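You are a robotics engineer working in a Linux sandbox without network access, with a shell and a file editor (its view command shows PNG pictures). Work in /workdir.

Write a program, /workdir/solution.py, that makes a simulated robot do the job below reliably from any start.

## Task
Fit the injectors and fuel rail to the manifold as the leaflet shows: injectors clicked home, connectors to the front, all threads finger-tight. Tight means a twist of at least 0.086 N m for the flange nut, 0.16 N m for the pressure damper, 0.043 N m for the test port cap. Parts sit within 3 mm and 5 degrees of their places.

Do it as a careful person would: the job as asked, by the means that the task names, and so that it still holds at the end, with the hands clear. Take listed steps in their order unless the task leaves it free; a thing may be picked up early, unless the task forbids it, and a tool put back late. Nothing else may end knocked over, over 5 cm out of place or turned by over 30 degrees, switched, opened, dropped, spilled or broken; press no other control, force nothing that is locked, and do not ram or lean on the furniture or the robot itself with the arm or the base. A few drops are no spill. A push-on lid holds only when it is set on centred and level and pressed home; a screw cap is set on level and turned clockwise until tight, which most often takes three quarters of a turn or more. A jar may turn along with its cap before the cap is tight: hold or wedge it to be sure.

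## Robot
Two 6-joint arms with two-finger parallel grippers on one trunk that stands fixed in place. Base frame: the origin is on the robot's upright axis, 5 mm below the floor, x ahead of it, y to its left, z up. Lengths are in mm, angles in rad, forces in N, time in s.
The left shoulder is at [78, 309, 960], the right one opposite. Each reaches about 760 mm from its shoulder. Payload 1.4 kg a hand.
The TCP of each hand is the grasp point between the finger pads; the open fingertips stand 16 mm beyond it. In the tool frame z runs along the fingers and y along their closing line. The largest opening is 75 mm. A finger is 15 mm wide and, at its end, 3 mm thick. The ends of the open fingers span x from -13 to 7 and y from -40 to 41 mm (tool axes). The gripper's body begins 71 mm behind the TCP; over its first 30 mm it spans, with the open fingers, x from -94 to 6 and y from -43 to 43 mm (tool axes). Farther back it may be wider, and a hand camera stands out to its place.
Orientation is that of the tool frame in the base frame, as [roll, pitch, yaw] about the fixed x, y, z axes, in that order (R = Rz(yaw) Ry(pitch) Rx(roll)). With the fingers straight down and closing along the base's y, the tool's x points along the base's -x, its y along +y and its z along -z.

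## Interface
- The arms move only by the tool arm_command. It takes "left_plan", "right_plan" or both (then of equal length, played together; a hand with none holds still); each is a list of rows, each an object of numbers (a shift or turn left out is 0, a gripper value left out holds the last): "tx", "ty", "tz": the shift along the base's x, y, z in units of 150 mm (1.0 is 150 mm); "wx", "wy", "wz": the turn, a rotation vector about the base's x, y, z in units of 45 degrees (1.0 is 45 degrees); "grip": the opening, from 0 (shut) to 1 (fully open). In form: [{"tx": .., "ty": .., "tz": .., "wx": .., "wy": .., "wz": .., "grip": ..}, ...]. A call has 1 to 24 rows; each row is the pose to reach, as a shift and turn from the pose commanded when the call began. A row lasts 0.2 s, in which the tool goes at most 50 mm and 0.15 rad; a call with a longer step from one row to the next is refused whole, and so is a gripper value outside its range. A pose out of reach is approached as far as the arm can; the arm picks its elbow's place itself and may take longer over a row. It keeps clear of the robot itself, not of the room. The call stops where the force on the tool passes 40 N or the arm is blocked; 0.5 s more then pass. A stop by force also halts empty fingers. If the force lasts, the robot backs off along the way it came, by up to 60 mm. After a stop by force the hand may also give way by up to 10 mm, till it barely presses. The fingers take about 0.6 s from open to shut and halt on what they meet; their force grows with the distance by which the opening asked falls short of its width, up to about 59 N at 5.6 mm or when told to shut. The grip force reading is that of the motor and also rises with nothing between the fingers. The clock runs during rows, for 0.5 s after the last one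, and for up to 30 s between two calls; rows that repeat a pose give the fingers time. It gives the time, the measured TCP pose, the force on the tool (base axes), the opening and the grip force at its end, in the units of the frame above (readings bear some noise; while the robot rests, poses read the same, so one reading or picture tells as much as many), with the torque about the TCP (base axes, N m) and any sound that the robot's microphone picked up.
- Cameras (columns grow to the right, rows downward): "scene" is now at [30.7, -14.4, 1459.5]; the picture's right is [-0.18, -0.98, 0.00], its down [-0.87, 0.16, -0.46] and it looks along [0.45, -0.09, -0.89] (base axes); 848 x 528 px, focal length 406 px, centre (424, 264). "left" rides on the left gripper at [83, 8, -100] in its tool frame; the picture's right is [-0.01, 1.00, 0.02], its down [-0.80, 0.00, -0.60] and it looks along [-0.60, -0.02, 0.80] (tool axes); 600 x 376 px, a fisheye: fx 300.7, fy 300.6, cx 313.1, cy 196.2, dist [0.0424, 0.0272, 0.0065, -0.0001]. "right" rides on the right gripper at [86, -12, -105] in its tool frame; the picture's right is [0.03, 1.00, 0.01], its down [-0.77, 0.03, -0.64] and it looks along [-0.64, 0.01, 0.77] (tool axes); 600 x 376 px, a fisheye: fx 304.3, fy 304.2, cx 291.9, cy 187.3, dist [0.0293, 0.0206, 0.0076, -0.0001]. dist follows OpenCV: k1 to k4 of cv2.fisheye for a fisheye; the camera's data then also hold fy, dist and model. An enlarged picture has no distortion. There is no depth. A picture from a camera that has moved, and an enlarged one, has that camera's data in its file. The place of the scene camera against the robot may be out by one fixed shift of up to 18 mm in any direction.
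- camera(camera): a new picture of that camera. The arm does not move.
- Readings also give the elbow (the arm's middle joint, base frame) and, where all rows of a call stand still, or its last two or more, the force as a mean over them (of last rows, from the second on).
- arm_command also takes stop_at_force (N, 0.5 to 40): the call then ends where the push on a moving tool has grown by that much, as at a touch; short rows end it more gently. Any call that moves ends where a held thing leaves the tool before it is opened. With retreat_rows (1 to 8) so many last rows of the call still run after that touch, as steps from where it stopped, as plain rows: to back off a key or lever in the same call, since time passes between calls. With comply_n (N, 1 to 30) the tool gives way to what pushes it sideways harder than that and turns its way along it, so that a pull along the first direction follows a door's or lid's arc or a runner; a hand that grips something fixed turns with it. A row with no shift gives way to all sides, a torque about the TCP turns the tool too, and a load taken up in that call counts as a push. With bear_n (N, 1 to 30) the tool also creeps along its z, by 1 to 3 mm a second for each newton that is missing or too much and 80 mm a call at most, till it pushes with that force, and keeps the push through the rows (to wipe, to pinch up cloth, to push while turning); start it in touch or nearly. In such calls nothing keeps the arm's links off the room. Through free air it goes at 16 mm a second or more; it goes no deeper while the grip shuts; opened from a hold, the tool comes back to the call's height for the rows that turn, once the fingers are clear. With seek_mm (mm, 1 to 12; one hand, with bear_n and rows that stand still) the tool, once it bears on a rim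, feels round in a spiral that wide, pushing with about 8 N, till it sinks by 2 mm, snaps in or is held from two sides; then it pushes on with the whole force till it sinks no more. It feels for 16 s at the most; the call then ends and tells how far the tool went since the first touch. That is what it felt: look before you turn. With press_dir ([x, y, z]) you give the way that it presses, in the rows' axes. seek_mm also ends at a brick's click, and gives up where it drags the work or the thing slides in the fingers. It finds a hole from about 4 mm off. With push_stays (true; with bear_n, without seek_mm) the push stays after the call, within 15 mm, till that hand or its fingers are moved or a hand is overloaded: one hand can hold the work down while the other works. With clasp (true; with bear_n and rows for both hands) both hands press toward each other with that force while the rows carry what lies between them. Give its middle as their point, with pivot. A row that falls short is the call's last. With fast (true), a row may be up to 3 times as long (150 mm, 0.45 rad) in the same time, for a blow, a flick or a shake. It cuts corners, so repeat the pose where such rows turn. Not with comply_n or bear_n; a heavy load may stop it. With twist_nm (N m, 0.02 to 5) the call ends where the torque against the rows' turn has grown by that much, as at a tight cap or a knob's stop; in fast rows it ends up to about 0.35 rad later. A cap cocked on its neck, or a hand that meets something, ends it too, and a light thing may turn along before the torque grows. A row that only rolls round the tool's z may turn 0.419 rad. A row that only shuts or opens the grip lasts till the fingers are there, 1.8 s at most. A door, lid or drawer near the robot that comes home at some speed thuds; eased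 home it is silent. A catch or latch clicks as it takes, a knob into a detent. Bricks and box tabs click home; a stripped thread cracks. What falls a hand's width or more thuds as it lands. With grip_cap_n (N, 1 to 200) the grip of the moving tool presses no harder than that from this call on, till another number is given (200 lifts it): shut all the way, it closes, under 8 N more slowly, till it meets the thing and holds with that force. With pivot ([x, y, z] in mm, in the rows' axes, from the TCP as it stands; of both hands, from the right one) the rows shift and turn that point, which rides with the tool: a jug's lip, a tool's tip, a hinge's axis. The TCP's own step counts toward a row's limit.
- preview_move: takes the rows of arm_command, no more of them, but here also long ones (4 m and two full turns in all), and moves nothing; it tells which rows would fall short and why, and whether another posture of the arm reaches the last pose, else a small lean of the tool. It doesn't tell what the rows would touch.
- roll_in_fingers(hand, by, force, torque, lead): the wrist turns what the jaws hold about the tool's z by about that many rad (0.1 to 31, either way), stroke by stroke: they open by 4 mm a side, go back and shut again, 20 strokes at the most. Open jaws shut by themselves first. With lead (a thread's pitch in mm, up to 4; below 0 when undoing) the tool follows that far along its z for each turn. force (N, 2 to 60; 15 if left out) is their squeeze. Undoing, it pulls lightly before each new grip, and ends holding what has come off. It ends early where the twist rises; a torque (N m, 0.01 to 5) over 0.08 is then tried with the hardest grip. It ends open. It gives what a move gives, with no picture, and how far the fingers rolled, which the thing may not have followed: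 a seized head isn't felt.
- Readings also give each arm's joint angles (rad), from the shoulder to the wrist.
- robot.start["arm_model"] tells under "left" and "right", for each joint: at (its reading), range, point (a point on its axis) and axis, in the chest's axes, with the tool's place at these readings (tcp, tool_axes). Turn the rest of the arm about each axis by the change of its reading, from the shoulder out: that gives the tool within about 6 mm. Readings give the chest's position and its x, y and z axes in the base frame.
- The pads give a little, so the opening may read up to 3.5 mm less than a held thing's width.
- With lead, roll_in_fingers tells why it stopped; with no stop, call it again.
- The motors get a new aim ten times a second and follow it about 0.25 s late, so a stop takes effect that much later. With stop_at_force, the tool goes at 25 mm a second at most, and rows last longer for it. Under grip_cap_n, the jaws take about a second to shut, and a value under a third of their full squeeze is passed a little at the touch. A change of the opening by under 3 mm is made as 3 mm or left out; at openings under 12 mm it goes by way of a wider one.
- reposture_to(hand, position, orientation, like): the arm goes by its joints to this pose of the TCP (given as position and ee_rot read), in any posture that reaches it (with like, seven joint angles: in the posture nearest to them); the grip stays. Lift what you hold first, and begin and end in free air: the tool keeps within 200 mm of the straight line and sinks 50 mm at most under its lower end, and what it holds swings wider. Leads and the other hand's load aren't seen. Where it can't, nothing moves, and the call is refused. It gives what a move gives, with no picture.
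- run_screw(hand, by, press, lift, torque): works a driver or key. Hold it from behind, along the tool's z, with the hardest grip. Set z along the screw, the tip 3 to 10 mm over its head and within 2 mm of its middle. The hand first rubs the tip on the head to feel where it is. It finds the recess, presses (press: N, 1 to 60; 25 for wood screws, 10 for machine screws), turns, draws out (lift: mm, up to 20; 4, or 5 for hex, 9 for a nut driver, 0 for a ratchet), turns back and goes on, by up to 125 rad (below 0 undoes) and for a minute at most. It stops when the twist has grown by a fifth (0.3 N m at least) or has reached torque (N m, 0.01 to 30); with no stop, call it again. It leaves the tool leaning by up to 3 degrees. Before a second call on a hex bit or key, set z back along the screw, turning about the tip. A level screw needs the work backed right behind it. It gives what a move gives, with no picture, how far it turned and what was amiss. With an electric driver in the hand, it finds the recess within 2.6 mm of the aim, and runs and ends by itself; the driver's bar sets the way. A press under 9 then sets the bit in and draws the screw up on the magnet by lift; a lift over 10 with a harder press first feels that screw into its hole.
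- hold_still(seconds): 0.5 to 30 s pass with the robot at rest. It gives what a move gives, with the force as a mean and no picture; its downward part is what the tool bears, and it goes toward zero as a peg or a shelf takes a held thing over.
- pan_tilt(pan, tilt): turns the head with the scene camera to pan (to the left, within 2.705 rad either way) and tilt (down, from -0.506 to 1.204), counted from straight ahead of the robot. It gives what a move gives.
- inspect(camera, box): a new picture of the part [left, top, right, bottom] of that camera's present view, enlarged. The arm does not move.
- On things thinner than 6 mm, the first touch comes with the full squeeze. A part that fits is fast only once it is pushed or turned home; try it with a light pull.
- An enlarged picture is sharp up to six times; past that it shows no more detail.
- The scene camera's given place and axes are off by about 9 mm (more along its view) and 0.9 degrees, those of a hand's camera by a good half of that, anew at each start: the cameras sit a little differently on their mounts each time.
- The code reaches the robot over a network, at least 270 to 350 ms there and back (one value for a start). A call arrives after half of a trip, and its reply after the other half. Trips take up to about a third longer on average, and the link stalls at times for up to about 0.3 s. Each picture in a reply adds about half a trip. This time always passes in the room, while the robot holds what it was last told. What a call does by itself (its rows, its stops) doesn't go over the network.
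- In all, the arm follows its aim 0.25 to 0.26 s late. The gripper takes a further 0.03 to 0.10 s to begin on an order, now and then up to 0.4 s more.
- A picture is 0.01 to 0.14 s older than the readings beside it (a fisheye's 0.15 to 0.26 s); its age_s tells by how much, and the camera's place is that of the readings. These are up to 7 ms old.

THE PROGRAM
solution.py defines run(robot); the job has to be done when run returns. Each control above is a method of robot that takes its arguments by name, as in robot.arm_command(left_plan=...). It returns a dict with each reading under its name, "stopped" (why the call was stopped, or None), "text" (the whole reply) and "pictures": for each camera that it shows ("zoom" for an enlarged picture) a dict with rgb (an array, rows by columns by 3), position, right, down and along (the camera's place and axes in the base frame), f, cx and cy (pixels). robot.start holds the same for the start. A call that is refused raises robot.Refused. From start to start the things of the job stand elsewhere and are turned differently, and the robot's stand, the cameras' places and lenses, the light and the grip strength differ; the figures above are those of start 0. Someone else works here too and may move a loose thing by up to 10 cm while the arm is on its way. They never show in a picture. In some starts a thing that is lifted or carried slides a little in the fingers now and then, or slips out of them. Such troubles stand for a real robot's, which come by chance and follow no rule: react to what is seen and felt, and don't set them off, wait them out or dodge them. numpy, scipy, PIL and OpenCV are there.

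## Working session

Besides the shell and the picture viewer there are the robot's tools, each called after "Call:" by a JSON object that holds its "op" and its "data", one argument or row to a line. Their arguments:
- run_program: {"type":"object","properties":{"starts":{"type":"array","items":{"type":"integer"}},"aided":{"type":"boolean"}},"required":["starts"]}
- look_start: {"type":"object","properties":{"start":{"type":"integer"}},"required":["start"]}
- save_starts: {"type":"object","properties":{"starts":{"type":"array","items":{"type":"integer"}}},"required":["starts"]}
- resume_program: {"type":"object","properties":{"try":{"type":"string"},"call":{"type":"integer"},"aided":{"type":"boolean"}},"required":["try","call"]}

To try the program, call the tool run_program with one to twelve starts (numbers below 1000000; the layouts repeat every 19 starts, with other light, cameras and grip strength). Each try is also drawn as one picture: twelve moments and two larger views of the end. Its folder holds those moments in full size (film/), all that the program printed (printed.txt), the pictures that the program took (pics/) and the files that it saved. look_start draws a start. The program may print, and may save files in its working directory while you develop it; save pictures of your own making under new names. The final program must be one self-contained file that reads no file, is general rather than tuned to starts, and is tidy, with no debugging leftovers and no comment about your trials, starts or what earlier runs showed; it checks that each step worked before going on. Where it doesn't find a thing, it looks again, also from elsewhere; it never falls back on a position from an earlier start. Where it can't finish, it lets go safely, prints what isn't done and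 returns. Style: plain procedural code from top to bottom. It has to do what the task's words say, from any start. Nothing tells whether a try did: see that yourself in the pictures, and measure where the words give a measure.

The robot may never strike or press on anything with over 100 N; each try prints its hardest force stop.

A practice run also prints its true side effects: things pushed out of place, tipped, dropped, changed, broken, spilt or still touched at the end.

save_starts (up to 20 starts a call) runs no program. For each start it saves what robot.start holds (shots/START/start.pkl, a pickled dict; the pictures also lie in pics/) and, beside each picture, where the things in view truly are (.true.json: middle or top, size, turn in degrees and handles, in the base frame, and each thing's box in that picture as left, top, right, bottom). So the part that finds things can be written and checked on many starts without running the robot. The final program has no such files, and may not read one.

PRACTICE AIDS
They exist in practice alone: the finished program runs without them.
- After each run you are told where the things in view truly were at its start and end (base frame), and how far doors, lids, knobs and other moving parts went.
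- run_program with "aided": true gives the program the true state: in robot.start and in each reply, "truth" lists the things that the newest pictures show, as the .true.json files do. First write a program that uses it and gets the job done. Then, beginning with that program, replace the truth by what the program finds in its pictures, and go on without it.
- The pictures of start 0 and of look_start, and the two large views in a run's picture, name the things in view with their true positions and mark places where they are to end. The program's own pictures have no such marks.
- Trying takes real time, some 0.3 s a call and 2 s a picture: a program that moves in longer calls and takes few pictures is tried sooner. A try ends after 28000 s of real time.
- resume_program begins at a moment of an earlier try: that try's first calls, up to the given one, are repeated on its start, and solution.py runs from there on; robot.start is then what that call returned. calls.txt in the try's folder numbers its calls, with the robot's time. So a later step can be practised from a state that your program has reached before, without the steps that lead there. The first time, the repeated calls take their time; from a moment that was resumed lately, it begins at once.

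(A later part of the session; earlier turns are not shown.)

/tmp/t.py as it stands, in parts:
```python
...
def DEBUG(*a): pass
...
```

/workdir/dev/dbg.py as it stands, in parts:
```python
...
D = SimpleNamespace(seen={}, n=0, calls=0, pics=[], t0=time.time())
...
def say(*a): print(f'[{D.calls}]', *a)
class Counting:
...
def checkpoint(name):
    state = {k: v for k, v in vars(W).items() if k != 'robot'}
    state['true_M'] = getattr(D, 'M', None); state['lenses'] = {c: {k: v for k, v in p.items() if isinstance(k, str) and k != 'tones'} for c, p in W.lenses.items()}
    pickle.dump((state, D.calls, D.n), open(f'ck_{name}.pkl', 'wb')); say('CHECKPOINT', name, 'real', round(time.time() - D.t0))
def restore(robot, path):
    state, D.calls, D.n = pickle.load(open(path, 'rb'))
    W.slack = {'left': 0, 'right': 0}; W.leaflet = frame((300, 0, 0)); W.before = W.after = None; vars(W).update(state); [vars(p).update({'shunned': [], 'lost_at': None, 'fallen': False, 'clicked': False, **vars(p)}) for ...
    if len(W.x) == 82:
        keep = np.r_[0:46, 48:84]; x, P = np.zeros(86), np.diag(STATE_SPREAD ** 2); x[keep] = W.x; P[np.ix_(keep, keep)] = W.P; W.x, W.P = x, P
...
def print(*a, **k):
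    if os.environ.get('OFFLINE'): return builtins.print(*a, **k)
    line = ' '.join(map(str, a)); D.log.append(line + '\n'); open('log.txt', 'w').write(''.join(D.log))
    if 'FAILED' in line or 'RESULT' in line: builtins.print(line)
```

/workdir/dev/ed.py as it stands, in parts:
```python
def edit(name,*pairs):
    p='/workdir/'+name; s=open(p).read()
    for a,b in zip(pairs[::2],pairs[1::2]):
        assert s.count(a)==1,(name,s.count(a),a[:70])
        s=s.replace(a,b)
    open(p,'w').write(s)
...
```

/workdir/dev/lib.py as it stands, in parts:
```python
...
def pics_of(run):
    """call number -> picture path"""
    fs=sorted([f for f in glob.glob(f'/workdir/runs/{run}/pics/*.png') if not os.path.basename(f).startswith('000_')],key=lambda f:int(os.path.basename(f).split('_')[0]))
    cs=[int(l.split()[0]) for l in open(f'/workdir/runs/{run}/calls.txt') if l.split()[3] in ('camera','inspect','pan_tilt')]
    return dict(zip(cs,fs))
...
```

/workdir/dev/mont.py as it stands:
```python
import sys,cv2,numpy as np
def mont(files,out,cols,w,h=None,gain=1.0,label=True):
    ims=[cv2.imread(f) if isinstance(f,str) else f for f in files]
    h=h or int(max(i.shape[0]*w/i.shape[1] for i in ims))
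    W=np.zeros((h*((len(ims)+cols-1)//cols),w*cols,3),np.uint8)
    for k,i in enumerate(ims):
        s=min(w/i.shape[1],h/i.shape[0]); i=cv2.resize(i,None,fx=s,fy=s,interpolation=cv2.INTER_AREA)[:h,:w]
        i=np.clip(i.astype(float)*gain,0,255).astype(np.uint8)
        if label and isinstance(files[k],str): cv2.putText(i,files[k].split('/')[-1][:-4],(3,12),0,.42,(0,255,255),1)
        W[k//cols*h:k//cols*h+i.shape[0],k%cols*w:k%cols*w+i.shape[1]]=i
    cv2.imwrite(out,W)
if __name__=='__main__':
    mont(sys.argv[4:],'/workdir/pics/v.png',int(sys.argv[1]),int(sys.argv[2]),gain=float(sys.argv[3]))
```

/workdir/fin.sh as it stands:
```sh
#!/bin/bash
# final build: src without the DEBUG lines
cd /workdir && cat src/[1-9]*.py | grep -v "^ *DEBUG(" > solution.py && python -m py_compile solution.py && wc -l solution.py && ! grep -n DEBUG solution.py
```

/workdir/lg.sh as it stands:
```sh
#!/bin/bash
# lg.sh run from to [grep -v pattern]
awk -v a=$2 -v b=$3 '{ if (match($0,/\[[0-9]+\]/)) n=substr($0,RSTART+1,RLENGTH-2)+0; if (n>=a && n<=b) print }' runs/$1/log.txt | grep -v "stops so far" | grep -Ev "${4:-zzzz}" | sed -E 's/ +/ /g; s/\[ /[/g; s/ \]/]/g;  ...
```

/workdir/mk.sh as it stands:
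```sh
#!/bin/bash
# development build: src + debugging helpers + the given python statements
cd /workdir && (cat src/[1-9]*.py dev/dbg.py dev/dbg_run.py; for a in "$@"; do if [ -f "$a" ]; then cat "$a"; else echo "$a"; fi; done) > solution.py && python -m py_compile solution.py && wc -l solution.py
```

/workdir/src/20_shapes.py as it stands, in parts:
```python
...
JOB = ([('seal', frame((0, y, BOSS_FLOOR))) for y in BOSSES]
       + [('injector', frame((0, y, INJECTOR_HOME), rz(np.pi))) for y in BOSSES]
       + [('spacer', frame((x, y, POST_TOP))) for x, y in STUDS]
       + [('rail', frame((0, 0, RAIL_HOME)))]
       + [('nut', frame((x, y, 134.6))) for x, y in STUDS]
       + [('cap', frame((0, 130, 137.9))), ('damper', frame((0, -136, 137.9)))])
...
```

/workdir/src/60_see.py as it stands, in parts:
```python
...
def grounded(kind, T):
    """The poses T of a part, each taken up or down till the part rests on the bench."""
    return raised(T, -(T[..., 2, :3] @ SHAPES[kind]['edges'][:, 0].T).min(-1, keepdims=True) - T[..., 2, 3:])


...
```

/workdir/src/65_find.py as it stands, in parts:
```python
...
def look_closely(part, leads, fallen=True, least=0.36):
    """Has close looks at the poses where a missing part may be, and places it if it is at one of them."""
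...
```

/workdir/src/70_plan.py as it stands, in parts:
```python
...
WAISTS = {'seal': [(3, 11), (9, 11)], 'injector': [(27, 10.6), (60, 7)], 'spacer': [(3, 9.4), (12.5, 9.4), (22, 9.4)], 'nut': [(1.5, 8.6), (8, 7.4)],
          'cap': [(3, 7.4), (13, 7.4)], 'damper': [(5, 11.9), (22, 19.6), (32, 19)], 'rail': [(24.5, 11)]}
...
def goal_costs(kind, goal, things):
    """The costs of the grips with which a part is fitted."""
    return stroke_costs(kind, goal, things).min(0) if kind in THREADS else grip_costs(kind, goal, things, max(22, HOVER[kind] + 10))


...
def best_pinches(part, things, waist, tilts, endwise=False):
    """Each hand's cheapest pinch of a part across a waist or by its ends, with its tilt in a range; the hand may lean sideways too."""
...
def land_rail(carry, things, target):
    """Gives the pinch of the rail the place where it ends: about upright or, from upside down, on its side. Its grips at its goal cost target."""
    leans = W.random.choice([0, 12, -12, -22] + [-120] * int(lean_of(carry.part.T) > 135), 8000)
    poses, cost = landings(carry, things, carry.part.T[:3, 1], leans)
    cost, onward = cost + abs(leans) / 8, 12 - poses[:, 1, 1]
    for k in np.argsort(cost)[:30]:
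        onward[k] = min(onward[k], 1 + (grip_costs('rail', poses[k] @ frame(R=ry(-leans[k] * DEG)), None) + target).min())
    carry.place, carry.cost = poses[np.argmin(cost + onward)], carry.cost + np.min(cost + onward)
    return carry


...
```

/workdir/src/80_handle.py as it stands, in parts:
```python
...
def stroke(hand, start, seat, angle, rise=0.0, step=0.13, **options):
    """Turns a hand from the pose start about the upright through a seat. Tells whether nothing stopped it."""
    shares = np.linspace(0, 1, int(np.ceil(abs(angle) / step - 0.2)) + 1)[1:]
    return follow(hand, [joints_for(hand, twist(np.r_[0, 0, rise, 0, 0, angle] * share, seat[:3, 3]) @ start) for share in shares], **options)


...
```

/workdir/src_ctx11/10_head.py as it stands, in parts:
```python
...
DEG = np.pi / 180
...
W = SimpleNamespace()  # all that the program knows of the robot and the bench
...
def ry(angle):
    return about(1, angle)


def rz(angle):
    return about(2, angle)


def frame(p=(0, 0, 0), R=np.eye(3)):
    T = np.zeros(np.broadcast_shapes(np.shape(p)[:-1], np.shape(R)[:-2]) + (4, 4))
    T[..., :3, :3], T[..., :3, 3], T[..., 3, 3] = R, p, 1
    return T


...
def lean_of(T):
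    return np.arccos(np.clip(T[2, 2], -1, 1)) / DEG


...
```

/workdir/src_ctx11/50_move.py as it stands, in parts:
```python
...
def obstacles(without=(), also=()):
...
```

```bash
cd /workdir && cat dev/lib.py; ls dev | tr '\n' ' '; ls runs/064_start238/pics | tail -12
```

```text
import os; os.environ["OFFLINE"]="1"
import glob,json
for f in sorted(glob.glob('/workdir/src/[1-8]*.py'))+['/workdir/dev/dbg.py']: exec(compile(open(f).read(),f,'exec'))
import sys; sys.path.insert(0,'/workdir/dev')
from mont import mont
def loadpic(path):
    c=json.load(open(path[:-4]+'.json')); c['rgb']=cv2.imread(path)[:,:,::-1].copy(); c['T']=stated_pose(c); return c
def drawn(pic,shape,solids=(),gain=1.4,spacing=5,im=None,col=(0,255,0)):
    if im is None: im=np.ascontiguousarray(np.clip(pic['rgb'][:,:,::-1]*float(gain),0,255).astype(np.uint8))
    P=outline(shape,pic,solids,spacing)[0]
    if len(P):
        for u,v in project(pic,P): im[int(round(v)),int(round(u))]=col
    return im
def survey_data(n):
    restore(SimpleNamespace(start=None),f'/workdir/data/cal{n}.pkl')
    d=pickle.load(open(f'/workdir/data/survey{n}.pkl','rb'))
    for p in d['pics']: p['rgb']=cv2.imdecode(p.pop('jpg'),1)
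    return d
def pics_of(run):
    """call number -> picture path"""
    fs=sorted([f for f in glob.glob(f'/workdir/runs/{run}/pics/*.png') if not os.path.basename(f).startswith('000_')],key=lambda f:int(os.path.basename(f).split('_')[0]))
    cs=[int(l.split()[0]) for l in open(f'/workdir/runs/{run}/calls.txt') if l.split()[3] in ('camera','inspect','pan_tilt')]
    return dict(zip(cs,fs))
def fat(p): p=dict(p); p['rgb']=cv2.imdecode(p.pop('jpg'),1); return p
def drop_data(run,n):
    restore(SimpleNamespace(start=None),f'/workdir/runs/{run}/ck_d{n:02d}.pkl')
    d=pickle.load(open(f'/workdir/runs/{run}/drop{n:02d}.pkl','rb'))
    d['before'],d['after']=fat(d['before']),fat(d['after']); d['pics']=[(fat(p),own) for p,own in d['pics']]
    d['true']=[(apply(inv(D.M),t['centre']),t) for t in d['new'] if KINDS.get(t['name'])==d['kind']]
    return d
def drop_full(run,n):
    d=drop_data(run,n); ps=pics_of(run); ks=[k for k in sorted(ps) if k<=D.calls and ps[k].endswith('scene.png')]
    a,b=loadpic(ps[ks[-2]]),loadpic(ps[ks[-1]]); a['T']=b['T']=eye('scene'); W.before=a; d['full']=b
    return d
ALLDROPS=[(os.path.basename(os.path.dirname(f)),int(f[-6:-4])) for f in sorted(glob.glob('/workdir/runs/050_*/drop*.pkl'))]
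def hand_pic(path,pivot=None,width=75):
    hand='left' if 'left' in os.path.basename(path) else 'right'
    pic=loadpic(path); T=stated_pose(pic)@inv(W.mounts[hand])
    W.reading[hand+'_position'],W.reading[hand+'_ee_rot']=T[:3,3],Rotation.from_matrix(T[:3,:3]).as_euler('xyz')
    W.reading[hand+'_joint angles']=np.insert(inverse(hand,T),2,0); W.reading[hand+'_gripper_width']=width
    d=drift_of(hand); W.x[d]=0; W.P[d]=0; W.P[:,d]=0; W.P[d,d]=DRIFT**2
    if pivot is not None: learn(lambda x: eye(hand,x),MANIFOLD,pic,pivot,blockers(hand),0.38)
    pic['T']=eye(hand); return hand,pic
ba.py base.py dbg.py dbg_run.py drops.sh e1.py e2.py e3.py ed.py f1.py feel.py final_v1.py final_v2.py fingers.pkl full.py geo.py k1.py k2.py k3.py k4.py k5.py kin.pkl lib.py m1.py m2.py m3.py m4.py m5.py m6.py m7.py m_all.py model.py mont.py p1.py p2.py p3.py p4.py p5.py p6.py p7.py p8.py p9.py parts.pkl q1.py q2.py q3.py q3s.py q4.py q5.py q6.py q7.py r1.py r2.py r3.py r4.py r5.py r6.py s1.py s2.py s3.py s4.py s5.py scenes.py seals.py sealx.sh shifts.py sk.py stiff.py t.py t1.py t2.py t3.py t4.py t5.py t6.py t7.py th.py u1.py u2.py u3.py u4.py u5.py util.py x1.py x10.py x2.py x3.py x4.py x5.py x6.py x7.py x8.py x9.py x_drop.py y1.py y2.py y3.py y4.py y5.py y6.py y7.py 619_right.json
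619_right.png
620_right.json
620_right.png
623_right.json
623_right.png
633_zoom.json
633_zoom.png
636_left.json
636_left.png
637_left.json
637_left.png
```

```bash
cd /workdir && cat dev/dbg_run.py; cat dev/x2.py; cat dev/ed.py
```

```text
real_run, real_ready = run, get_ready
def get_ready(robot):
    if RESUME:
        restore(robot, RESUME); return
    D.M = true_bench(robot.start['truth']) if 'truth' in robot.start else None
    real_ready(Counting(robot)); show_state(D.M)
    say('HANDS', W.hands)
    for part in W.parts: say(part.kind, *([part.T[:3, 3], round(lean_of(part.T)), 'yaw', round(heading(part.T[:3, 0]) / DEG), truth_of(part)] if part.T is not None else ['MISSING']))
    checkpoint('00')
class Enough(Exception): pass
real_DEBUG = DEBUG
def DEBUG(what, *a):
    if what != 'done': return real_DEBUG(what, *a)
    checkpoint(f'{a[0]:02d}')
    if a[0] >= LAST: raise Enough()
real_insist = insist
def insist(step, *a):
    if step in (park, overview): return real_insist(step, *a)
    if len(D.troubles) > MOST_TROUBLES: raise Trouble('too many troubles for a test')
    return real_insist(step, *a)
def run(robot):
    import traceback
    try: real_run(robot)
    except Enough: pass
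    except Exception as e: say('FAILED', repr(e), [f'{f.name}:{f.lineno}' for f in traceback.extract_tb(e.__traceback__)][1:])
    try:
        pic = snap('scene', np.array([0, 0, 90.]), 280); cv2.imwrite('s_end.jpg', np.clip(pic['rgb'][:, :, ::-1] * 1.4, 0, 255).astype(np.uint8))
        for part in W.parts:
            if part.home: say('END', part.kind, part.T[:3, 3], truth_of(part))
    except Exception as e: say('no end picture', repr(e))
    checkpoint('end'); say('RESULT home', sum(p.home for p in W.parts), 'real', round(time.time() - D.t0), 'cpu', round(time.process_time()), 'robot', W.reading['time'], 'troubles', len(D.troubles))
RESUME, FIRST, LAST, MOST_TROUBLES = None, 0, 99, 12
X = SimpleNamespace(rnd=None, n=0)
real_swing = swing_to
def swing_to(hand, q, width=None):
    part = W.held[hand]
    if X.rnd is None and part: X.rnd = np.random.default_rng(int(abs(W.x[0]) * 1000))
    if not (part and part.carry.final and X.rnd.random() < DROPS.get(part.kind, 0)): return real_swing(hand, q, width)
    DROPS[part.kind] -= 1
    path = route(hand, q, 0)
    k = int(X.rnd.integers(min(3, len(path) - 1), min(14, len(path)))); w = opening(hand) + 8
    start = read_pose(hand)
    command('arm_command', **{hand + '_plan': [row(gap(start, forward(hand, p)[0]), w if i >= k else None) for i, p in enumerate(path[:k + 3])]})
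    set_jaws(hand, 0, 10); X.n += 1; say('XDROP', X.n, part.kind, f'{k}/{len(path)}', apply(tool(hand), PAD).round())
    if len(path) > k + 3: follow(hand, path[k + 3:])
    checkpoint(f'd{X.n:02d}')
def edit(name,*pairs):
    p='/workdir/'+name; s=open(p).read()
    for a,b in zip(pairs[::2],pairs[1::2]):
        assert s.count(a)==1,(name,s.count(a),a[:70])
        s=s.replace(a,b)
    open(p,'w').write(s)
def setdef(name,fn,text):
    import re
    p='/workdir/'+name; s=open(p).read()
    m=re.search(r'^def '+fn+r'\(.*?\n\n\n',s,re.S|re.M); assert m,fn
    open(p,'w').write(s[:m.start()]+(text.strip('\n')+'\n\n\n' if text else '')+s[m.end():])
```

```bash
cd /workdir && grep -l "land_rail\|plan_shifts" dev/*.py; cat > dev/v1.py <<'EOF'
exec(open('/workdir/dev/lib.py').read())
import time
def setup(n):
    restore(SimpleNamespace(start=None),f'/workdir/data/cal{n}.pkl')
    for part,(kind,goal) in zip(W.parts,JOB):
        assert part.kind==kind
        if kind in('seal','injector','spacer'): part.T,part.home=goal,True
    return [p for p in W.parts if p.kind=='rail'][0]
if __name__=='__main__':
    rail=setup(10); print(W.x[:4],[ (p.kind, p.T[:2,3].round()) for p in W.parts if not p.home and p.T is not None])
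    rail.T=grounded('rail',frame((-161,-8,0),rz(-5*DEG)@ry(np.pi-17*DEG))); print(rail.T.round(2))
    target=goal_costs('rail',dict(JOB)['rail'],obstacles([rail]))
    things=obstacles([rail])
    for tilts in ((-0.8,-0.3),(-0.3,0.1),(0,0.3),(0.2,0.6),(0.6,1.1)):
        for c in best_pinches(rail,things,WAISTS['rail'][0],tilts):
            T=rail.T@c.grip; c0=c.cost; c=land_rail(c,things,target)
            print(tilts,c.hand,round(c0,1),round(c.cost,1),'z',T[:3,2].round(2),'y',T[:3,1].round(2),c.place[:3,3].round(),round(lean_of(c.place)))
EOF
python dev/v1.py; python - <<'EOF'
import sys; sys.path.insert(0,'/workdir/dev')
import cv2
from mont import mont
mont([cv2.imread(f'/workdir/runs/064_start238/pics/{n}.png') for n in ('633_zoom','637_left')])
EOF
```

```text
dev/final_v1.py
dev/final_v2.py
dev/s5.py
dev/t5.py
dev/u1.pyTraceback (most recent call last):
  File "/workdir/dev/v1.py", line 10, in <module>
    rail=setup(10); print(W.x[:4],[ (p.kind, p.T[:2,3].round()) for p in W.parts if not p.home and p.T is not None])
  File "/workdir/dev/v1.py", line 6, in setup
    assert part.kind==kind
           ^^^^^^^^^^^^^^^
AssertionError
Traceback (most recent call last):
  File "<stdin>", line 4, in <module>
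TypeError: mont() missing 3 required positional arguments: 'out', 'cols', and 'w'
```

```bash
cd /workdir && cat dev/mont.py; cat dev/t5.py | head -40; grep -n "def restore" -A14 dev/dbg.py
```

```text
import sys,cv2,numpy as np
def mont(files,out,cols,w,h=None,gain=1.0,label=True):
    ims=[cv2.imread(f) if isinstance(f,str) else f for f in files]
    h=h or int(max(i.shape[0]*w/i.shape[1] for i in ims))
    W=np.zeros((h*((len(ims)+cols-1)//cols),w*cols,3),np.uint8)
    for k,i in enumerate(ims):
        s=min(w/i.shape[1],h/i.shape[0]); i=cv2.resize(i,None,fx=s,fy=s,interpolation=cv2.INTER_AREA)[:h,:w]
        i=np.clip(i.astype(float)*gain,0,255).astype(np.uint8)
        if label and isinstance(files[k],str): cv2.putText(i,files[k].split('/')[-1][:-4],(3,12),0,.42,(0,255,255),1)
        W[k//cols*h:k//cols*h+i.shape[0],k%cols*w:k%cols*w+i.shape[1]]=i
    cv2.imwrite(out,W)
if __name__=='__main__':
    mont(sys.argv[4:],'/workdir/pics/v.png',int(sys.argv[1]),int(sys.argv[2]),gain=float(sys.argv[3]))
exec(open('/workdir/dev/lib.py').read())
def DEBUG(*a): pass
for n in map(int,sys.argv[1:]):
    restore(SimpleNamespace(start=None),f'/workdir/data/lay{n}.pkl')
    for part in W.parts:
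        if not on_bench(part) or part.kind=='rail': continue
        things=obstacles([part]); s=grip_costs(part.kind,part.T,things).min()
        if s>grip_costs(part.kind,part.T,things[:0]).min()+2 or s>8:
            goal=dict(JOB)[part.kind]; target=goal_costs(part.kind,goal,things); d=plan_carry(part,goal,target,False)
            def room(c): return room_for(c.hand,hand_points(c.width),(part.T@c.grip)[None],things)[0].round(1), room_for(c.hand,hand_points(c.width-7),(part.T@c.grip)[None],things)[0].round(1)
            cs=plan_shifts(part,target); c=min(cs,key=lambda c:c.cost) if cs else None
            nd=min([x.cost for x in plan_nudges(part)]+[np.inf]) if d.cramped else None
            print(n,part.kind,part.T[:2,3].round(),'direct',round(d.cost,1),room(d),'pinch',c and (round(c.cost,1),room(c)),'nudge',nd,flush=True)
72:def restore(robot, path):
73-    state, D.calls, D.n = pickle.load(open(path, 'rb'))
74-    W.slack = {'left': 0, 'right': 0}; W.leaflet = frame((300, 0, 0)); W.before = W.after = None; vars(W).update(state); [vars(p).update({'shunned': [], 'lost_at': None, 'fallen': False, 'clicked': False, **vars(p)}) for p in getattr(W, 'parts', [])]; W.robot = Counting(robot); D.M = state.get('true_M')
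75-    if len(W.x) == 82:
76-        keep = np.r_[0:46, 48:84]; x, P = np.zeros(86), np.diag(STATE_SPREAD ** 2); x[keep] = W.x; P[np.ix_(keep, keep)] = W.P; W.x, W.P = x, P
77-def tell(hand, label=''):
78-    r = W.reading; T = tool(hand)
79-    say(label, 'pad', apply(T, PAD), 'F', bench()[:3, :3].T @ r[hand + '_ft_force'], 'tq', np.array(r[hand + '_ft_torque']), 'w', opening(hand), 'g', r[hand + '_grip_force'],
80-        *(['part', (T @ W.held[hand].in_hand)[:3, 3], 'axis', np.degrees((T @ W.held[hand].in_hand)[:2, 2])] if W.held[hand] else []))
81-KINDS = {'injector seal': 'seal', 'rail spacer': 'spacer', 'flange nut': 'nut', 'test port cap': 'cap', 'pressure damper': 'damper', 'orange injector': 'injector', 'fuel rail': 'rail'}
82-def true_bench(truth):
83-    rail = [t for t in truth if t['name'] == 'fuel rail'][0]
84-    A = rz(np.radians(rail['yaw'] + 90)); O = np.array(rail['centre'], float); O[2] = rail['foot_top_z'][0] - 5
85-    return frame(O + A @ [86.6, -5.2, 0], A)
86-def true_parts(truth, M):
```

```bash
cd /workdir && python - <<'EOF'
s=open('dev/v1.py').read()
s=s.replace("""cal{n}.pkl')
    for part,(kind,goal) in zip(W.parts,JOB):
        assert part.kind==kind
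        if kind in('seal','injector','spacer'): part.T,part.home=goal,True
""","""lay{n}.pkl')
    for p in W.parts: p.home=False
    for kind,goal in JOB[:10]:
        part=[p for p in W.parts if p.kind==kind and not p.home][0]; part.T,part.home=goal,True
""").replace("import time","import time\ndef DEBUG(*a): pass")
open('dev/v1.py','w').write(s)
EOF
python dev/v1.py; python dev/mont.py 2 640 1.2 runs/064_start238/pics/633_zoom.png runs/064_start238/pics/637_left.png
```

```text
[495.28 -26.21 744.12   0.08] [('rail', array([-106.,  -10.])), ('nut', array([141., 210.])), ('nut', array([-108., -303.])), ('damper', array([ -54., -256.])), ('cap', array([-128.,  423.]))]
[[  -0.95    0.09    0.29 -161.  ]
 [   0.08    1.     -0.03   -8.  ]
 [  -0.29    0.     -0.96   46.85]
 [   0.      0.      0.      1.  ]]
(-0.8, -0.3) left 2.5 29.4 z [ 0.34  0.26 -0.9 ] y [ 0.94 -0.1   0.32] [ -6. 416.  28.] 120
(-0.8, -0.3) right 2.2 inf z [ 0.17 -0.31 -0.94] y [-0.98  0.07 -0.2 ] [-105.  353.    4.] 22
(-0.3, 0.1) left 2.0 29.0 z [ 0.2  -0.03 -0.98] y [ 0.98 -0.06  0.2 ] [ -0. 379.  28.] 120
(-0.3, 0.1) right 2.0 28.2 z [ 0.22  0.05 -0.98] y [-0.97  0.1  -0.21] [  41. -405.   28.] 120
(0, 0.3) left 2.0 29.1 z [ 0.2  -0.01 -0.98] y [ 0.98 -0.06  0.2 ] [ -0. 379.  28.] 120
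(0, 0.3) right 2.0 28.3 z [ 0.2  -0.01 -0.98] y [-0.97  0.11 -0.2 ] [  40. -402.   28.] 120
(0.2, 0.6) left 2.1 29.8 z [ 0.18 -0.25 -0.95] y [ 0.97 -0.12  0.22] [ 49. 416.  28.] 120
(0.2, 0.6) right 2.1 29.2 z [ 0.21  0.19 -0.96] y [-0.98  0.05 -0.21] [  40. -442.   28.] 120
(0.6, 1.1) left 2.4 30.5 z [ 0.12 -0.59 -0.8 ] y [ 0.98 -0.08  0.2 ] [ 55. 379.  28.] 120
(0.6, 1.1) right 2.6 31.6 z [ 0.21  0.55 -0.81] y [-0.98  0.06 -0.21] [ -64. -454.   28.] 120
```

View /workdir/pics/v.png

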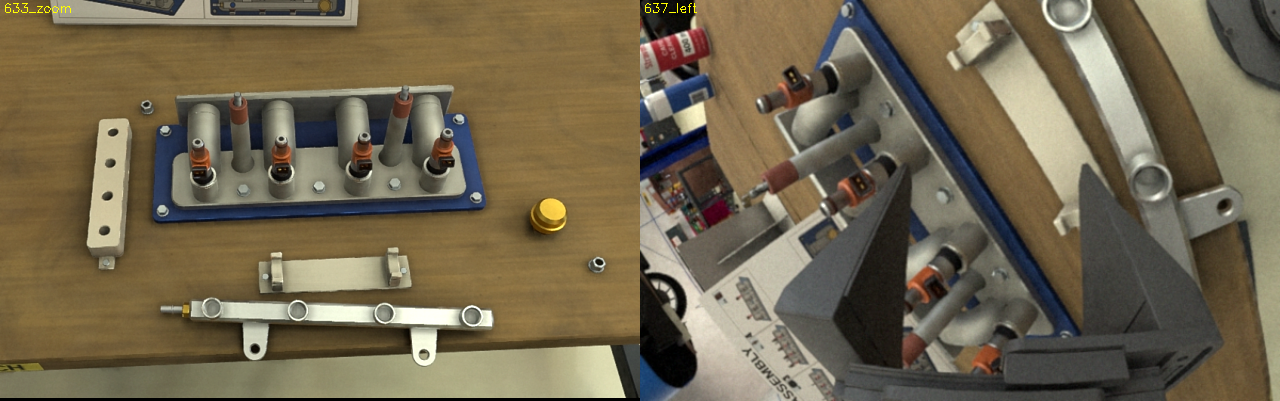

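```bash
cd /workdir && awk 'NR>1{d=$2-p} {p=$2; if ($1>=905 && $1<=985) printf "%s:%s:%.1f ", $1, substr($4,1,3), d; }' runs/064_start230/calls.txt; echo; awk 'NF>4' runs/064_start230/calls.txt | head; grep -l "refused" runs/0[56]*/printed.txt | head -20
```

```text
905:arm:4.1 906:arm:1.0 907:arm:1.5 908:arm:1.4 909:arm:1.3 910:arm:2.9 911:cam:0.3 912:ins:0.6 913:arm:1.5 914:arm:1.1 915:arm:1.1 916:arm:1.6 917:arm:1.4 918:arm:1.2 919:arm:1.3 920:cam:0.4 921:ins:0.6 922:arm:1.3 923:arm:1.7 924:arm:1.4 925:arm:2.3 926:arm:1.3 927:arm:1.2 928:arm:5.2 929:ins:0.4 930:arm:4.9 931:arm:1.2 932:cam:0.3 933:ins:0.7 934:arm:3.3 935:cam:0.3 936:ins:0.6 937:arm:1.7 938:arm:1.1 939:ins:0.3 940:arm:1.7 941:arm:1.6 942:arm:1.8 943:arm:2.9 944:ins:0.4 945:arm:3.7 946:arm:1.4 947:cam:0.4 948:ins:0.7 949:arm:4.0 950:arm:2.4 951:cam:0.3 952:ins:0.7 953:arm:1.7 954:arm:1.0 955:ins:0.3 956:arm:2.2 957:arm:1.5 958:arm:1.3 959:arm:6.0 960:arm:2.3 961:arm:1.1 962:cam:0.5 963:ins:0.7 964:arm:1.6 965:arm:1.0 966:cam:0.4 967:ins:0.7 968:arm:3.6 969:arm:4.1 970:arm:1.8 971:arm:1.8 972:arm:1.2 973:arm:1.3 974:cam:0.3 975:ins:0.6 976:arm:6.3 977:cam:0.4 978:ins:0.7 979:arm:1.6 980:arm:1.1 981:arm:1.7 982:arm:5.8 983:arm:1.2 984:arm:5.8 985:arm:1.0 
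runs/064_start230/printed.txt
```

```bash
cd /workdir && awk 'NR>1{d=$2-p} {p=$2; if ($1>=985) printf "%s:%s:%.1f ", $1, substr($4,1,3), d; }' runs/064_start230/calls.txt; python - <<'EOF'
exec(open('/workdir/dev/lib.py').read())
ps=pics_of('064_start230'); ks=[k for k in ps if 835<=k<=980]
ims=[]
for k in ks:
    if 'zoom' in ps[k]:
        im=cv2.imread(ps[k]); im=cv2.resize(im,(200,200)); cv2.putText(im,str(k),(3,15),0,.55,(0,255,255),2); ims.append(im)
mont(ims,'/workdir/pics/v.png',7,200,gain=1.3)
EOF
```

```text
985:arm:1.0 986:arm:1.7 987:arm:5.7 988:arm:1.3 989:arm:5.6 990:arm:1.1 991:arm:1.8 992:arm:5.8 993:arm:1.2 994:arm:5.8 995:cam:0.3 996:ins:0.7 997:arm:1.5 998:arm:1.7 999:arm:5.7 1000:arm:1.2 1001:arm:5.8 1002:arm:1.1 1003:arm:1.0 1004:arm:1.8 1005:arm:5.7 1006:arm:1.3 1007:arm:5.6 1008:arm:1.1 1009:arm:1.7 1010:arm:2.9 1011:arm:1.2 1012:arm:2.4 1013:cam:0.3 1014:ins:0.7 1015:arm:1.4 1016:arm:1.8 1017:arm:1.3 1018:arm:2.5 1019:arm:1.2 1020:arm:1.3 1021:arm:4.9 
```

View /workdir/pics/v.png

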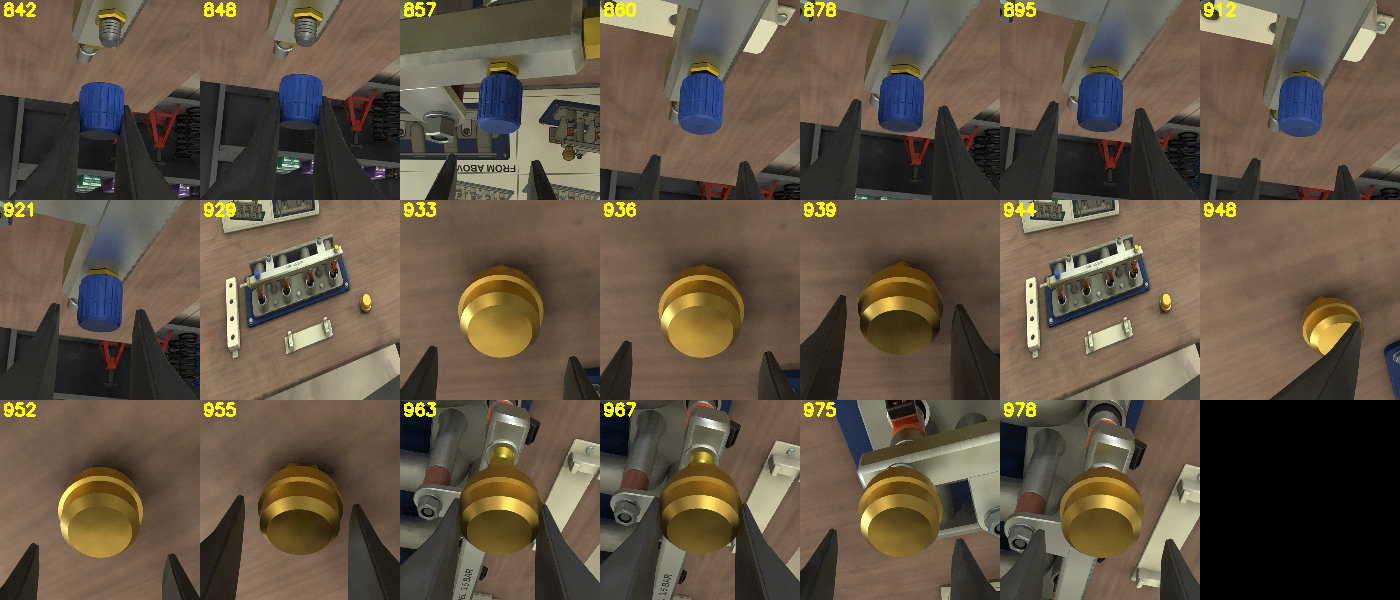

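```bash
cd /workdir && cp -r src src_ctx12 && python - <<'EOF'
exec(open('/workdir/dev/ed.py').read())
edit('src/80_handle.py',"""    shares = np.linspace(0, 1, int(np.ceil(abs(angle) / step - 0.2)) + 1)[1:]
""","""    rows = np.ceil(abs(angle) / step + 0.3)
    shares = np.arange(0.5, rows) / (rows - 0.5)
""")
edit('src/70_plan.py',"cost, onward = cost + abs(leans) / 8, 12 - poses[:, 1, 1]","cost, onward = cost + np.minimum(abs(leans), 50) / 8, 12 - poses[:, 1, 1]")
EOF
cat > dev/x11.py <<'EOF'
# resume from a state of an unaided run: the first HOME parts are in place
def get_ready(robot):
    global survey
    pics = {}
    for c in ('scene', 'left', 'right'):
        r = robot.camera(camera=c); pics[c] = r['pictures'][c]
    wrapped = Counting(robot); wrapped.start = {**robot.start, **r, 'pictures': pics}
    D.M = None
    true_survey = survey
    def survey(*a):
        global survey
        for part, (kind, goal) in list(zip(W.parts, JOB))[:HOME]: part.T, part.home = goal, True
        for part in W.parts:
            if part.kind == LOST: part.T = frame((-600, 0, 0))
        survey = true_survey
        survey(*a)
        for part in W.parts:
            if part.kind == LOST: part.T = None; look_closely(part, [LOST_AT, LOST_AT])
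    real_ready(wrapped)
    for part in W.parts: say(part.kind, *([part.T[:3, 3], round(lean_of(part.T))] if part.T is not None else ['MISSING']))
    checkpoint('00')
EOF
sed -n 1,71p dev/dbg.py | cut -c1-220; grep -n "def truth_of" -A8 dev/dbg.py
```

```text
# ---------------------------------------------------------------- development only
import pickle, time, os
np.set_printoptions(precision=2, suppress=True, linewidth=200)
D = SimpleNamespace(seen={}, n=0, calls=0, pics=[], t0=time.time())
VERBOSE, DEADLINE = False, 2700
def deg(x): return np.r_[x[:3], np.degrees(x[3:])]
def overlay(name, pic, shape, solids=()):
    im = np.ascontiguousarray(np.clip(pic['rgb'][:, :, ::-1] * 1.4, 0, 255).astype(np.uint8))
    P = outline(shape, pic, solids, 5)[0]
    if len(P):
        for u, v in project(pic, P): im[int(round(v)), int(round(u))] = (0, 255, 0)
    D.n += 1
    cv2.imwrite(f'o{D.n:03d}_{name}.jpg', im, [cv2.IMWRITE_JPEG_QUALITY, 92])
def truth_of(part, T=None):
    """nearest true thing of that kind, in my bench frame corrected by the true one"""
    if getattr(D, 'M', None) is None: return ''
    T = part.T if T is None else T
    ts = [(apply(inv(D.M), t['centre']), t) for t in getattr(D, 'truth', []) if KINDS.get(t['name']) == part.kind]
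    if not ts: return ''
    p, t = min(ts, key=lambda e: norm(e[0] - middle_of(part, T)))
    return f"TRUE {p[:2]} foot {t['foot_top_z'][0] - D.M[2, 3]:.0f} yaw {wrap(t['yaw'] - heading(D.M[:3, 0]) / DEG, 360):.0f}"
def DEBUG(what, fit, *a):
    if what == 'learn':
        if norm(fit.x) > 4.5 or not a[1] or VERBOSE: print(f'  [{D.calls}] learn q={fit.quality:.2f} n={fit.count} |x|={norm(fit.x):.1f}', deg(untwist(fit.T, a[0])), 'sd', np.sqrt(np.diag(fit.spread))[:3], '' if a[1] els
    elif what == 'locate':
        overlay('locate_' + a[0].kind, a[1], moved(SHAPES[a[0].kind], fit.T))
        print(f'  [{D.calls}] locate {a[0].kind} o{D.n} q={fit.quality:.2f} n={fit.count}', deg(gap(a[0].T, fit.T)), fit.T[:3, 3])
        if a[0].kind == 'rail':
            h = min(SIDE, key=lambda h: norm(eye(h)[:3, 3] - a[1]['T'][:3, 3]))
            f = refine(FITTINGS, fit.T, [a[1]], loose(0.5, 0.2), middle_of(a[0]), blockers(h, a[0]) + MANIFOLD['solids']); say(f'FITTINGS {f.quality:.2f} {f.count} whole {fit.quality:.2f}', fit.T[:3, 3])
    elif what == 'held':
        hand = [h for h in SIDE if W.held[h] is a[0]][0]
        overlay('held_' + a[0].kind, a[1], moved(a[2], fit.T))
        print(f'  [{D.calls}] held {a[0].kind} o{D.n} q={a[3][0].quality:.2f}/{a[3][1].quality:.2f} n={fit.count}', deg(gap(a[0].in_hand, inv(tool(hand)) @ fit.T)), 'w', opening(hand), 'SLID' if fit is a[3][1] else '')
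    elif what == 'identify':
        if fit.score > 0.3:
            if not os.environ.get('OFFLINE'): overlay('identify_' + fit.kind, a[0], moved(SHAPES[fit.kind], fit.T))
            print(f'  [{D.calls}] identify {fit.kind} o{D.n} score={fit.score:.2f} q={fit.quality:.2f} share={fit.share:.2f}', fit.T[:3, 3], 'axis', fit.T[:3, 2])
    elif what == 'glide':
        if norm(push(fit)) > 10: say('  glide force', push(fit), 'short', deg(gap(tool(fit), a[0])), 'q', joints(fit))
    elif what == 'feel': say('FEEL', round(a[0], 2), 'dF', round(a[1], 1), 'at', tool(fit)[:2, 3])
    elif what == 'tell': tell(fit, a[0])
    elif what == 'hover': say('hover err', deg(fit))
    elif what == 'check': say('CHECK', fit.kind, fit.T[:3, 3], 'tilt', np.degrees(fit.T[:2, 2]), 'yaw', round(np.degrees(heading(fit.T[:3, 0])), 1), truth_of(fit))
    elif what == 'carry':
        T0, T1 = fit.part.T @ fit.grip, fit.place @ fit.grip
        say('PLAN', fit.part.kind, fit.part.T[:3, 3], '->', fit.place[:3, 3], fit.hand, f'cost {fit.cost:.2f} width {fit.width} tilts {180 - lean_of(T0):.0f} {180 - lean_of(T1):.0f} az {heading(T0[:3, 1]) / DEG - 90:.0f}
    elif what == 'trouble':
        import traceback; say('TROUBLE', fit, [f'{f.name}:{f.lineno}' for f in traceback.extract_tb(fit.__traceback__)][1:]); D.troubles.append(f'{D.calls}: {fit}')
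D.troubles = []
def say(*a): print(f'[{D.calls}]', *a)
class Counting:
    def __init__(self, robot): self.robot, self.start, self.Refused = robot, robot.start, getattr(robot, 'Refused', KeyError)
    def __getattr__(self, name):
        def call(**k):
            D.calls += 1
            if time.time() - D.t0 > DEADLINE and name == 'arm_command': raise TimeoutError()
            r = getattr(self.robot, name)(**k)
            if 'truth' in r:
                D.truth = r['truth']
                for t in D.truth: D.seen[t['name'], tuple(np.round(t['centre']))] = t
            if r.get('stopped'): say('stopped:', r['stopped'])
            extra = [l for l in r['text'].split('\n') if 'out of reach' in l or not l.startswith(('time', 'left', 'right', 'chest', 'head', 'truth', 'pictures', 'stopped', 'stops so far'))]
            extra = [l for l in extra if l.strip()]
            if extra and name not in ('camera', 'inspect'): say('  text:', ' | '.join(extra)[:400])
            return r
        return call
def checkpoint(name):
    state = {k: v for k, v in vars(W).items() if k != 'robot'}
    state['true_M'] = getattr(D, 'M', None); state['lenses'] = {c: {k: v for k, v in p.items() if isinstance(k, str) and k != 'tones'} for c, p in W.lenses.items()}
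    pickle.dump((state, D.calls, D.n), open(f'ck_{name}.pkl', 'wb')); say('CHECKPOINT', name, 'real', round(time.time() - D.t0))
14:def truth_of(part, T=None):
15-    """nearest true thing of that kind, in my bench frame corrected by the true one"""
16-    if getattr(D, 'M', None) is None: return ''
17-    T = part.T if T is None else T
18-    ts = [(apply(inv(D.M), t['centre']), t) for t in getattr(D, 'truth', []) if KINDS.get(t['name']) == part.kind]
19-    if not ts: return ''
20-    p, t = min(ts, key=lambda e: norm(e[0] - middle_of(part, T)))
21-    return f"TRUE {p[:2]} foot {t['foot_top_z'][0] - D.M[2, 3]:.0f} yaw {wrap(t['yaw'] - heading(D.M[:3, 0]) / DEG, 360):.0f}"
22-def DEBUG(what, fit, *a):
```

```bash
cd /workdir && ./mk.sh "DEADLINE=3000" "HOME=10; LAST=11; LOST='rail'; LOST_AT=grounded('rail',frame((-161,-8,0),rz(-5*DEG)@ry(np.pi-17*DEG)))" dev/x11.py
```

```text
2328 solution.py
```

Call:
{"op": "resume_program", "data": {
  "try": "064_start238",
  "call": 585,
  "aided": true
}}

```text
start 238: the program ran to its end; ended at 1356 s after 133 calls; force stops 0; side effects: none; picture: runs/065_start238/film.png
truly, at the start (base frame, mm): injector seal middle [348.0, 184.0, 746.0], turned 176.0 degrees; injector seal middle [536.0, -239.0, 746.0], turned -123.0 degrees; injector seal middle [641.0, -339.0, 746.0], turned -37.0 degrees; injector seal middle [357.0, 289.0, 746.0], turned -33.0 degrees; fuel rail middle [419.0, -32.0, 768.0], turned -86.0 degrees; rail spacer middle [474.0, -375.0, 752.0], turned -155.0 degrees; orange injector middle [435.0, 217.0, 782.0], turned -156.0 degrees; orange injector middle [482.0, 221.0, 782.0], turned -168.0 degrees; orange injector middle [526.0, 224.0, 782.0], turned -150.0 degrees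; orange injector middle [573.0, 228.0, 782.0], turned -164.0 degrees; flange nut middle [632.0, 188.0, 745.0], turned 139.0 degrees; flange nut middle [419.0, -341.0, 745.0], turned -18.0 degrees; pressure damper middle [470.0, -290.0, 759.0], turned 1.0 degrees; test port cap middle [349.0, 382.0, 748.0], turned -111.0 degrees
truly, at the end (base frame, mm): injector seal middle [502.0, 13.0, 794.0], turned -125.0 degrees; injector seal middle [509.0, -75.0, 794.0], turned 90.0 degrees; injector seal middle [515.0, -163.0, 794.0], turned -8.0 degrees; injector seal middle [496.0, 101.0, 794.0], turned -85.0 degrees; fuel rail middle [524.0, -14.0, 863.0], turned -86.0 degrees; rail spacer middle [538.0, 60.0, 856.0], turned 42.0 degrees; rail spacer middle [549.0, -116.0, 856.0], turned -156.0 degrees; orange injector middle [507.0, -163.0, 817.0], turned -86.0 degrees; orange injector middle [488.0, 100.0, 817.0], turned -86.0 degrees; orange injector middle [494.0, 12.0, 817.0], turned -86.0 degrees; orange injector middle [500.0, -76.0, 817.0], turned -86.0 degrees; flange nut middle [632.0, 188.0, 745.0], turned 139.0 degrees; flange nut middle [419.0, -341.0, 745.0], turned -18.0 degrees; test port cap middle [349.0, 382.0, 748.0], turned -111.0 degrees; leaflet middle [876.0, 126.0, 872.0], turned -89.0 degrees
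[130] RESULT home 11 real 1026 cpu 94 robot 1352.8 troubles 2
```

```bash
cd /workdir && ./lg.sh 065_start238 40 140 "hover|identify|FITTINGS" | head -50
```

```text
[57] seal [0. 132. 47.4] 0
[57] seal [0. 44. 47.4] 0
[57] seal [0. -44. 47.4] 0
[57] seal [0. -132. 47.4] 0
[57] injector [0. 132. 40.3] 0
[57] injector [0. 44. 40.3] 0
[57] injector [0. -44. 40.3] 0
[57] injector [0. -132. 40.3] 0
[57] spacer [38. 88. 103.4] 0
[57] spacer [38. -88. 103.4] 0
[57] rail [-169.2 -8.0 44.2] 164
[57] nut [140.1 208.8 0.0] 0
[57] nut [-109.2 -302.7 0.0] 0
[57] cap [-126.4 423.6 0.1] 0
[57] damper [-54.6 -255.3 -0.1] 0
[57] CHECKPOINT 00 real 801
[59] PLAN rail [-169.2 -8.0 44.2] -> [40.0 -401.9 28.2] right cost 19.9 width 29 tilts 10 65 az 85 -86 SHIFT real 829
 [63] locate rail o8 q=0.5 n=386 [-0.3 -0.5 -0.0 0.0 0.2 -0.1] [-169.5 -8.5 44.2]
 [66] locate rail o9 q=0.5 n=337 [-0.9 0.7 0.0 -0.1 -0.3 0.0] [-170.4 -7.7 44.2]
[67] shut pad [-162.4 -10.6 14.7] F [-0.3 -2.0 0.1] w 21.8 g 59.1
[69] stopped: stopped in row 4 (right hand): the held thing left the tool
Trouble: the arm was stopped on its way
[69] TROUBLE the arm was stopped on its way ['fit_part:1995', 'bring:1957', 'set_down:1833', 'travel:887', 'swing_to:870']
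Trouble: the rail is not between the fingers
[69] TROUBLE the rail is not between the fingers ['check_grip:1650', 'lose:1623']
[78] PLAN rail [-119.1 -9.9 14.4] -> [-2.5 -444.2 4.1] right cost 13.3 width 29 tilts 25 74 az 87 -67 SHIFT real 910
 [83] locate rail o10 q=0.5 n=523 [0.0 -0.2 0.3 -0.2 -0.2 -0.1] [-119.1 -10.2 14.8]
 [86] locate rail o11 q=0.4 n=616 [-0.8 0.3 -0.2 0.1 0.1 0.1] [-120.0 -9.8 14.5]
[87] shut pad [-143.3 -9.0 8.3] F [0.0 -0.5 0.2] w 19.8 g 59.3
[94] bear 3 {} pad [11.2 -439.6 24.8] F [-1.8 1.2 3.6] w 19.8 g 59.7 part [1.1 -445.5 3.7] axis [16.7 11.0]
[95] bear 1 {} pad [11.2 -439.4 24.9] F [-1.7 0.4 1.9] w 19.8 g 58.7 part [1.1 -445.3 3.8] axis [16.6 11.0]
[101] PLAN rail [2.5 -445.5 0.9] -> [0. 0. 99.6] right cost 0.7 width 36 tilts 28 28 az -61 90 final real 971
 [104] learn q=0.0 n=0 |x|=0.0 [0. 0. 0. 0. 0. 0.] sd [1.3 1.3 1.2] REJECTED
 [104] learn q=0.0 n=0 |x|=0.0 [0. 0. 0. 0. 0. 0.] sd [3.3 3.3 3.2] REJECTED
 [105] locate rail o12 q=0.5 n=374 [-1.6 0.3 0.0 -0.0 -0.0 -0.2] [0.9 -445.2 0.9]
 [108] locate rail o13 q=0.5 n=497 [0.2 -0.3 -0.1 -0.0 0.0 0.0] [1.1 -445.5 0.8]
[109] shut pad [1.3 -445.2 24.8] F [-0.2 0.5 1.1] w 21.8 g 59.0
 [116] held rail o14 q=0.51/0.5 n=459 [0.1 -0.3 0.5 0.3 -0.0 -0.1] w 21.8 
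 [119] held rail o15 q=0.47/0.4 n=462 [0.1 0.0 0.0 -0.0 0.1 -0.0] w 21.8 
 [122] held rail o16 q=0.48/0.4 n=461 [-0.0 -0.0 -0.0 0.0 -0.0 0.0] w 21.8 
[123] bear 10 {} pad [-0.2 -0.8 121.7] F [2.6 0.3 7.6] w 21.8 g 59.3 part [0.0 -0.5 97.2] axis [-0.2 -0.1]
[124] bear 1 {} pad [-0.2 -0.7 122.6] F [-3.9 -2.0 -1.6] w 21.8 g 58.8 part [0.0 -0.3 98.0] axis [-0.1 -0.1]
 [129] locate rail o17 q=0.5 n=389 [0.5 0.1 -0.8 0.2 -0.7 0.0] [0.5 0.1 98.7]
[129] CHECK rail [0.5 0.1 98.7] tilt [-0.7 -0.2] yaw 0.1 
[129] CHECKPOINT 11 real 1024
[130] END seal [0. 132. 47.4] 
[130] END seal [0. 44. 47.4] 
[130] END seal [0. -44. 47.4] 
[130] END seal [0. -132. 47.4] 
[130] END injector [0. 132. 40.3] 
```

```bash
cd /workdir && ./fin.sh && cp solution.py dev/final_v3.py
```

```text
2126 solution.py
```

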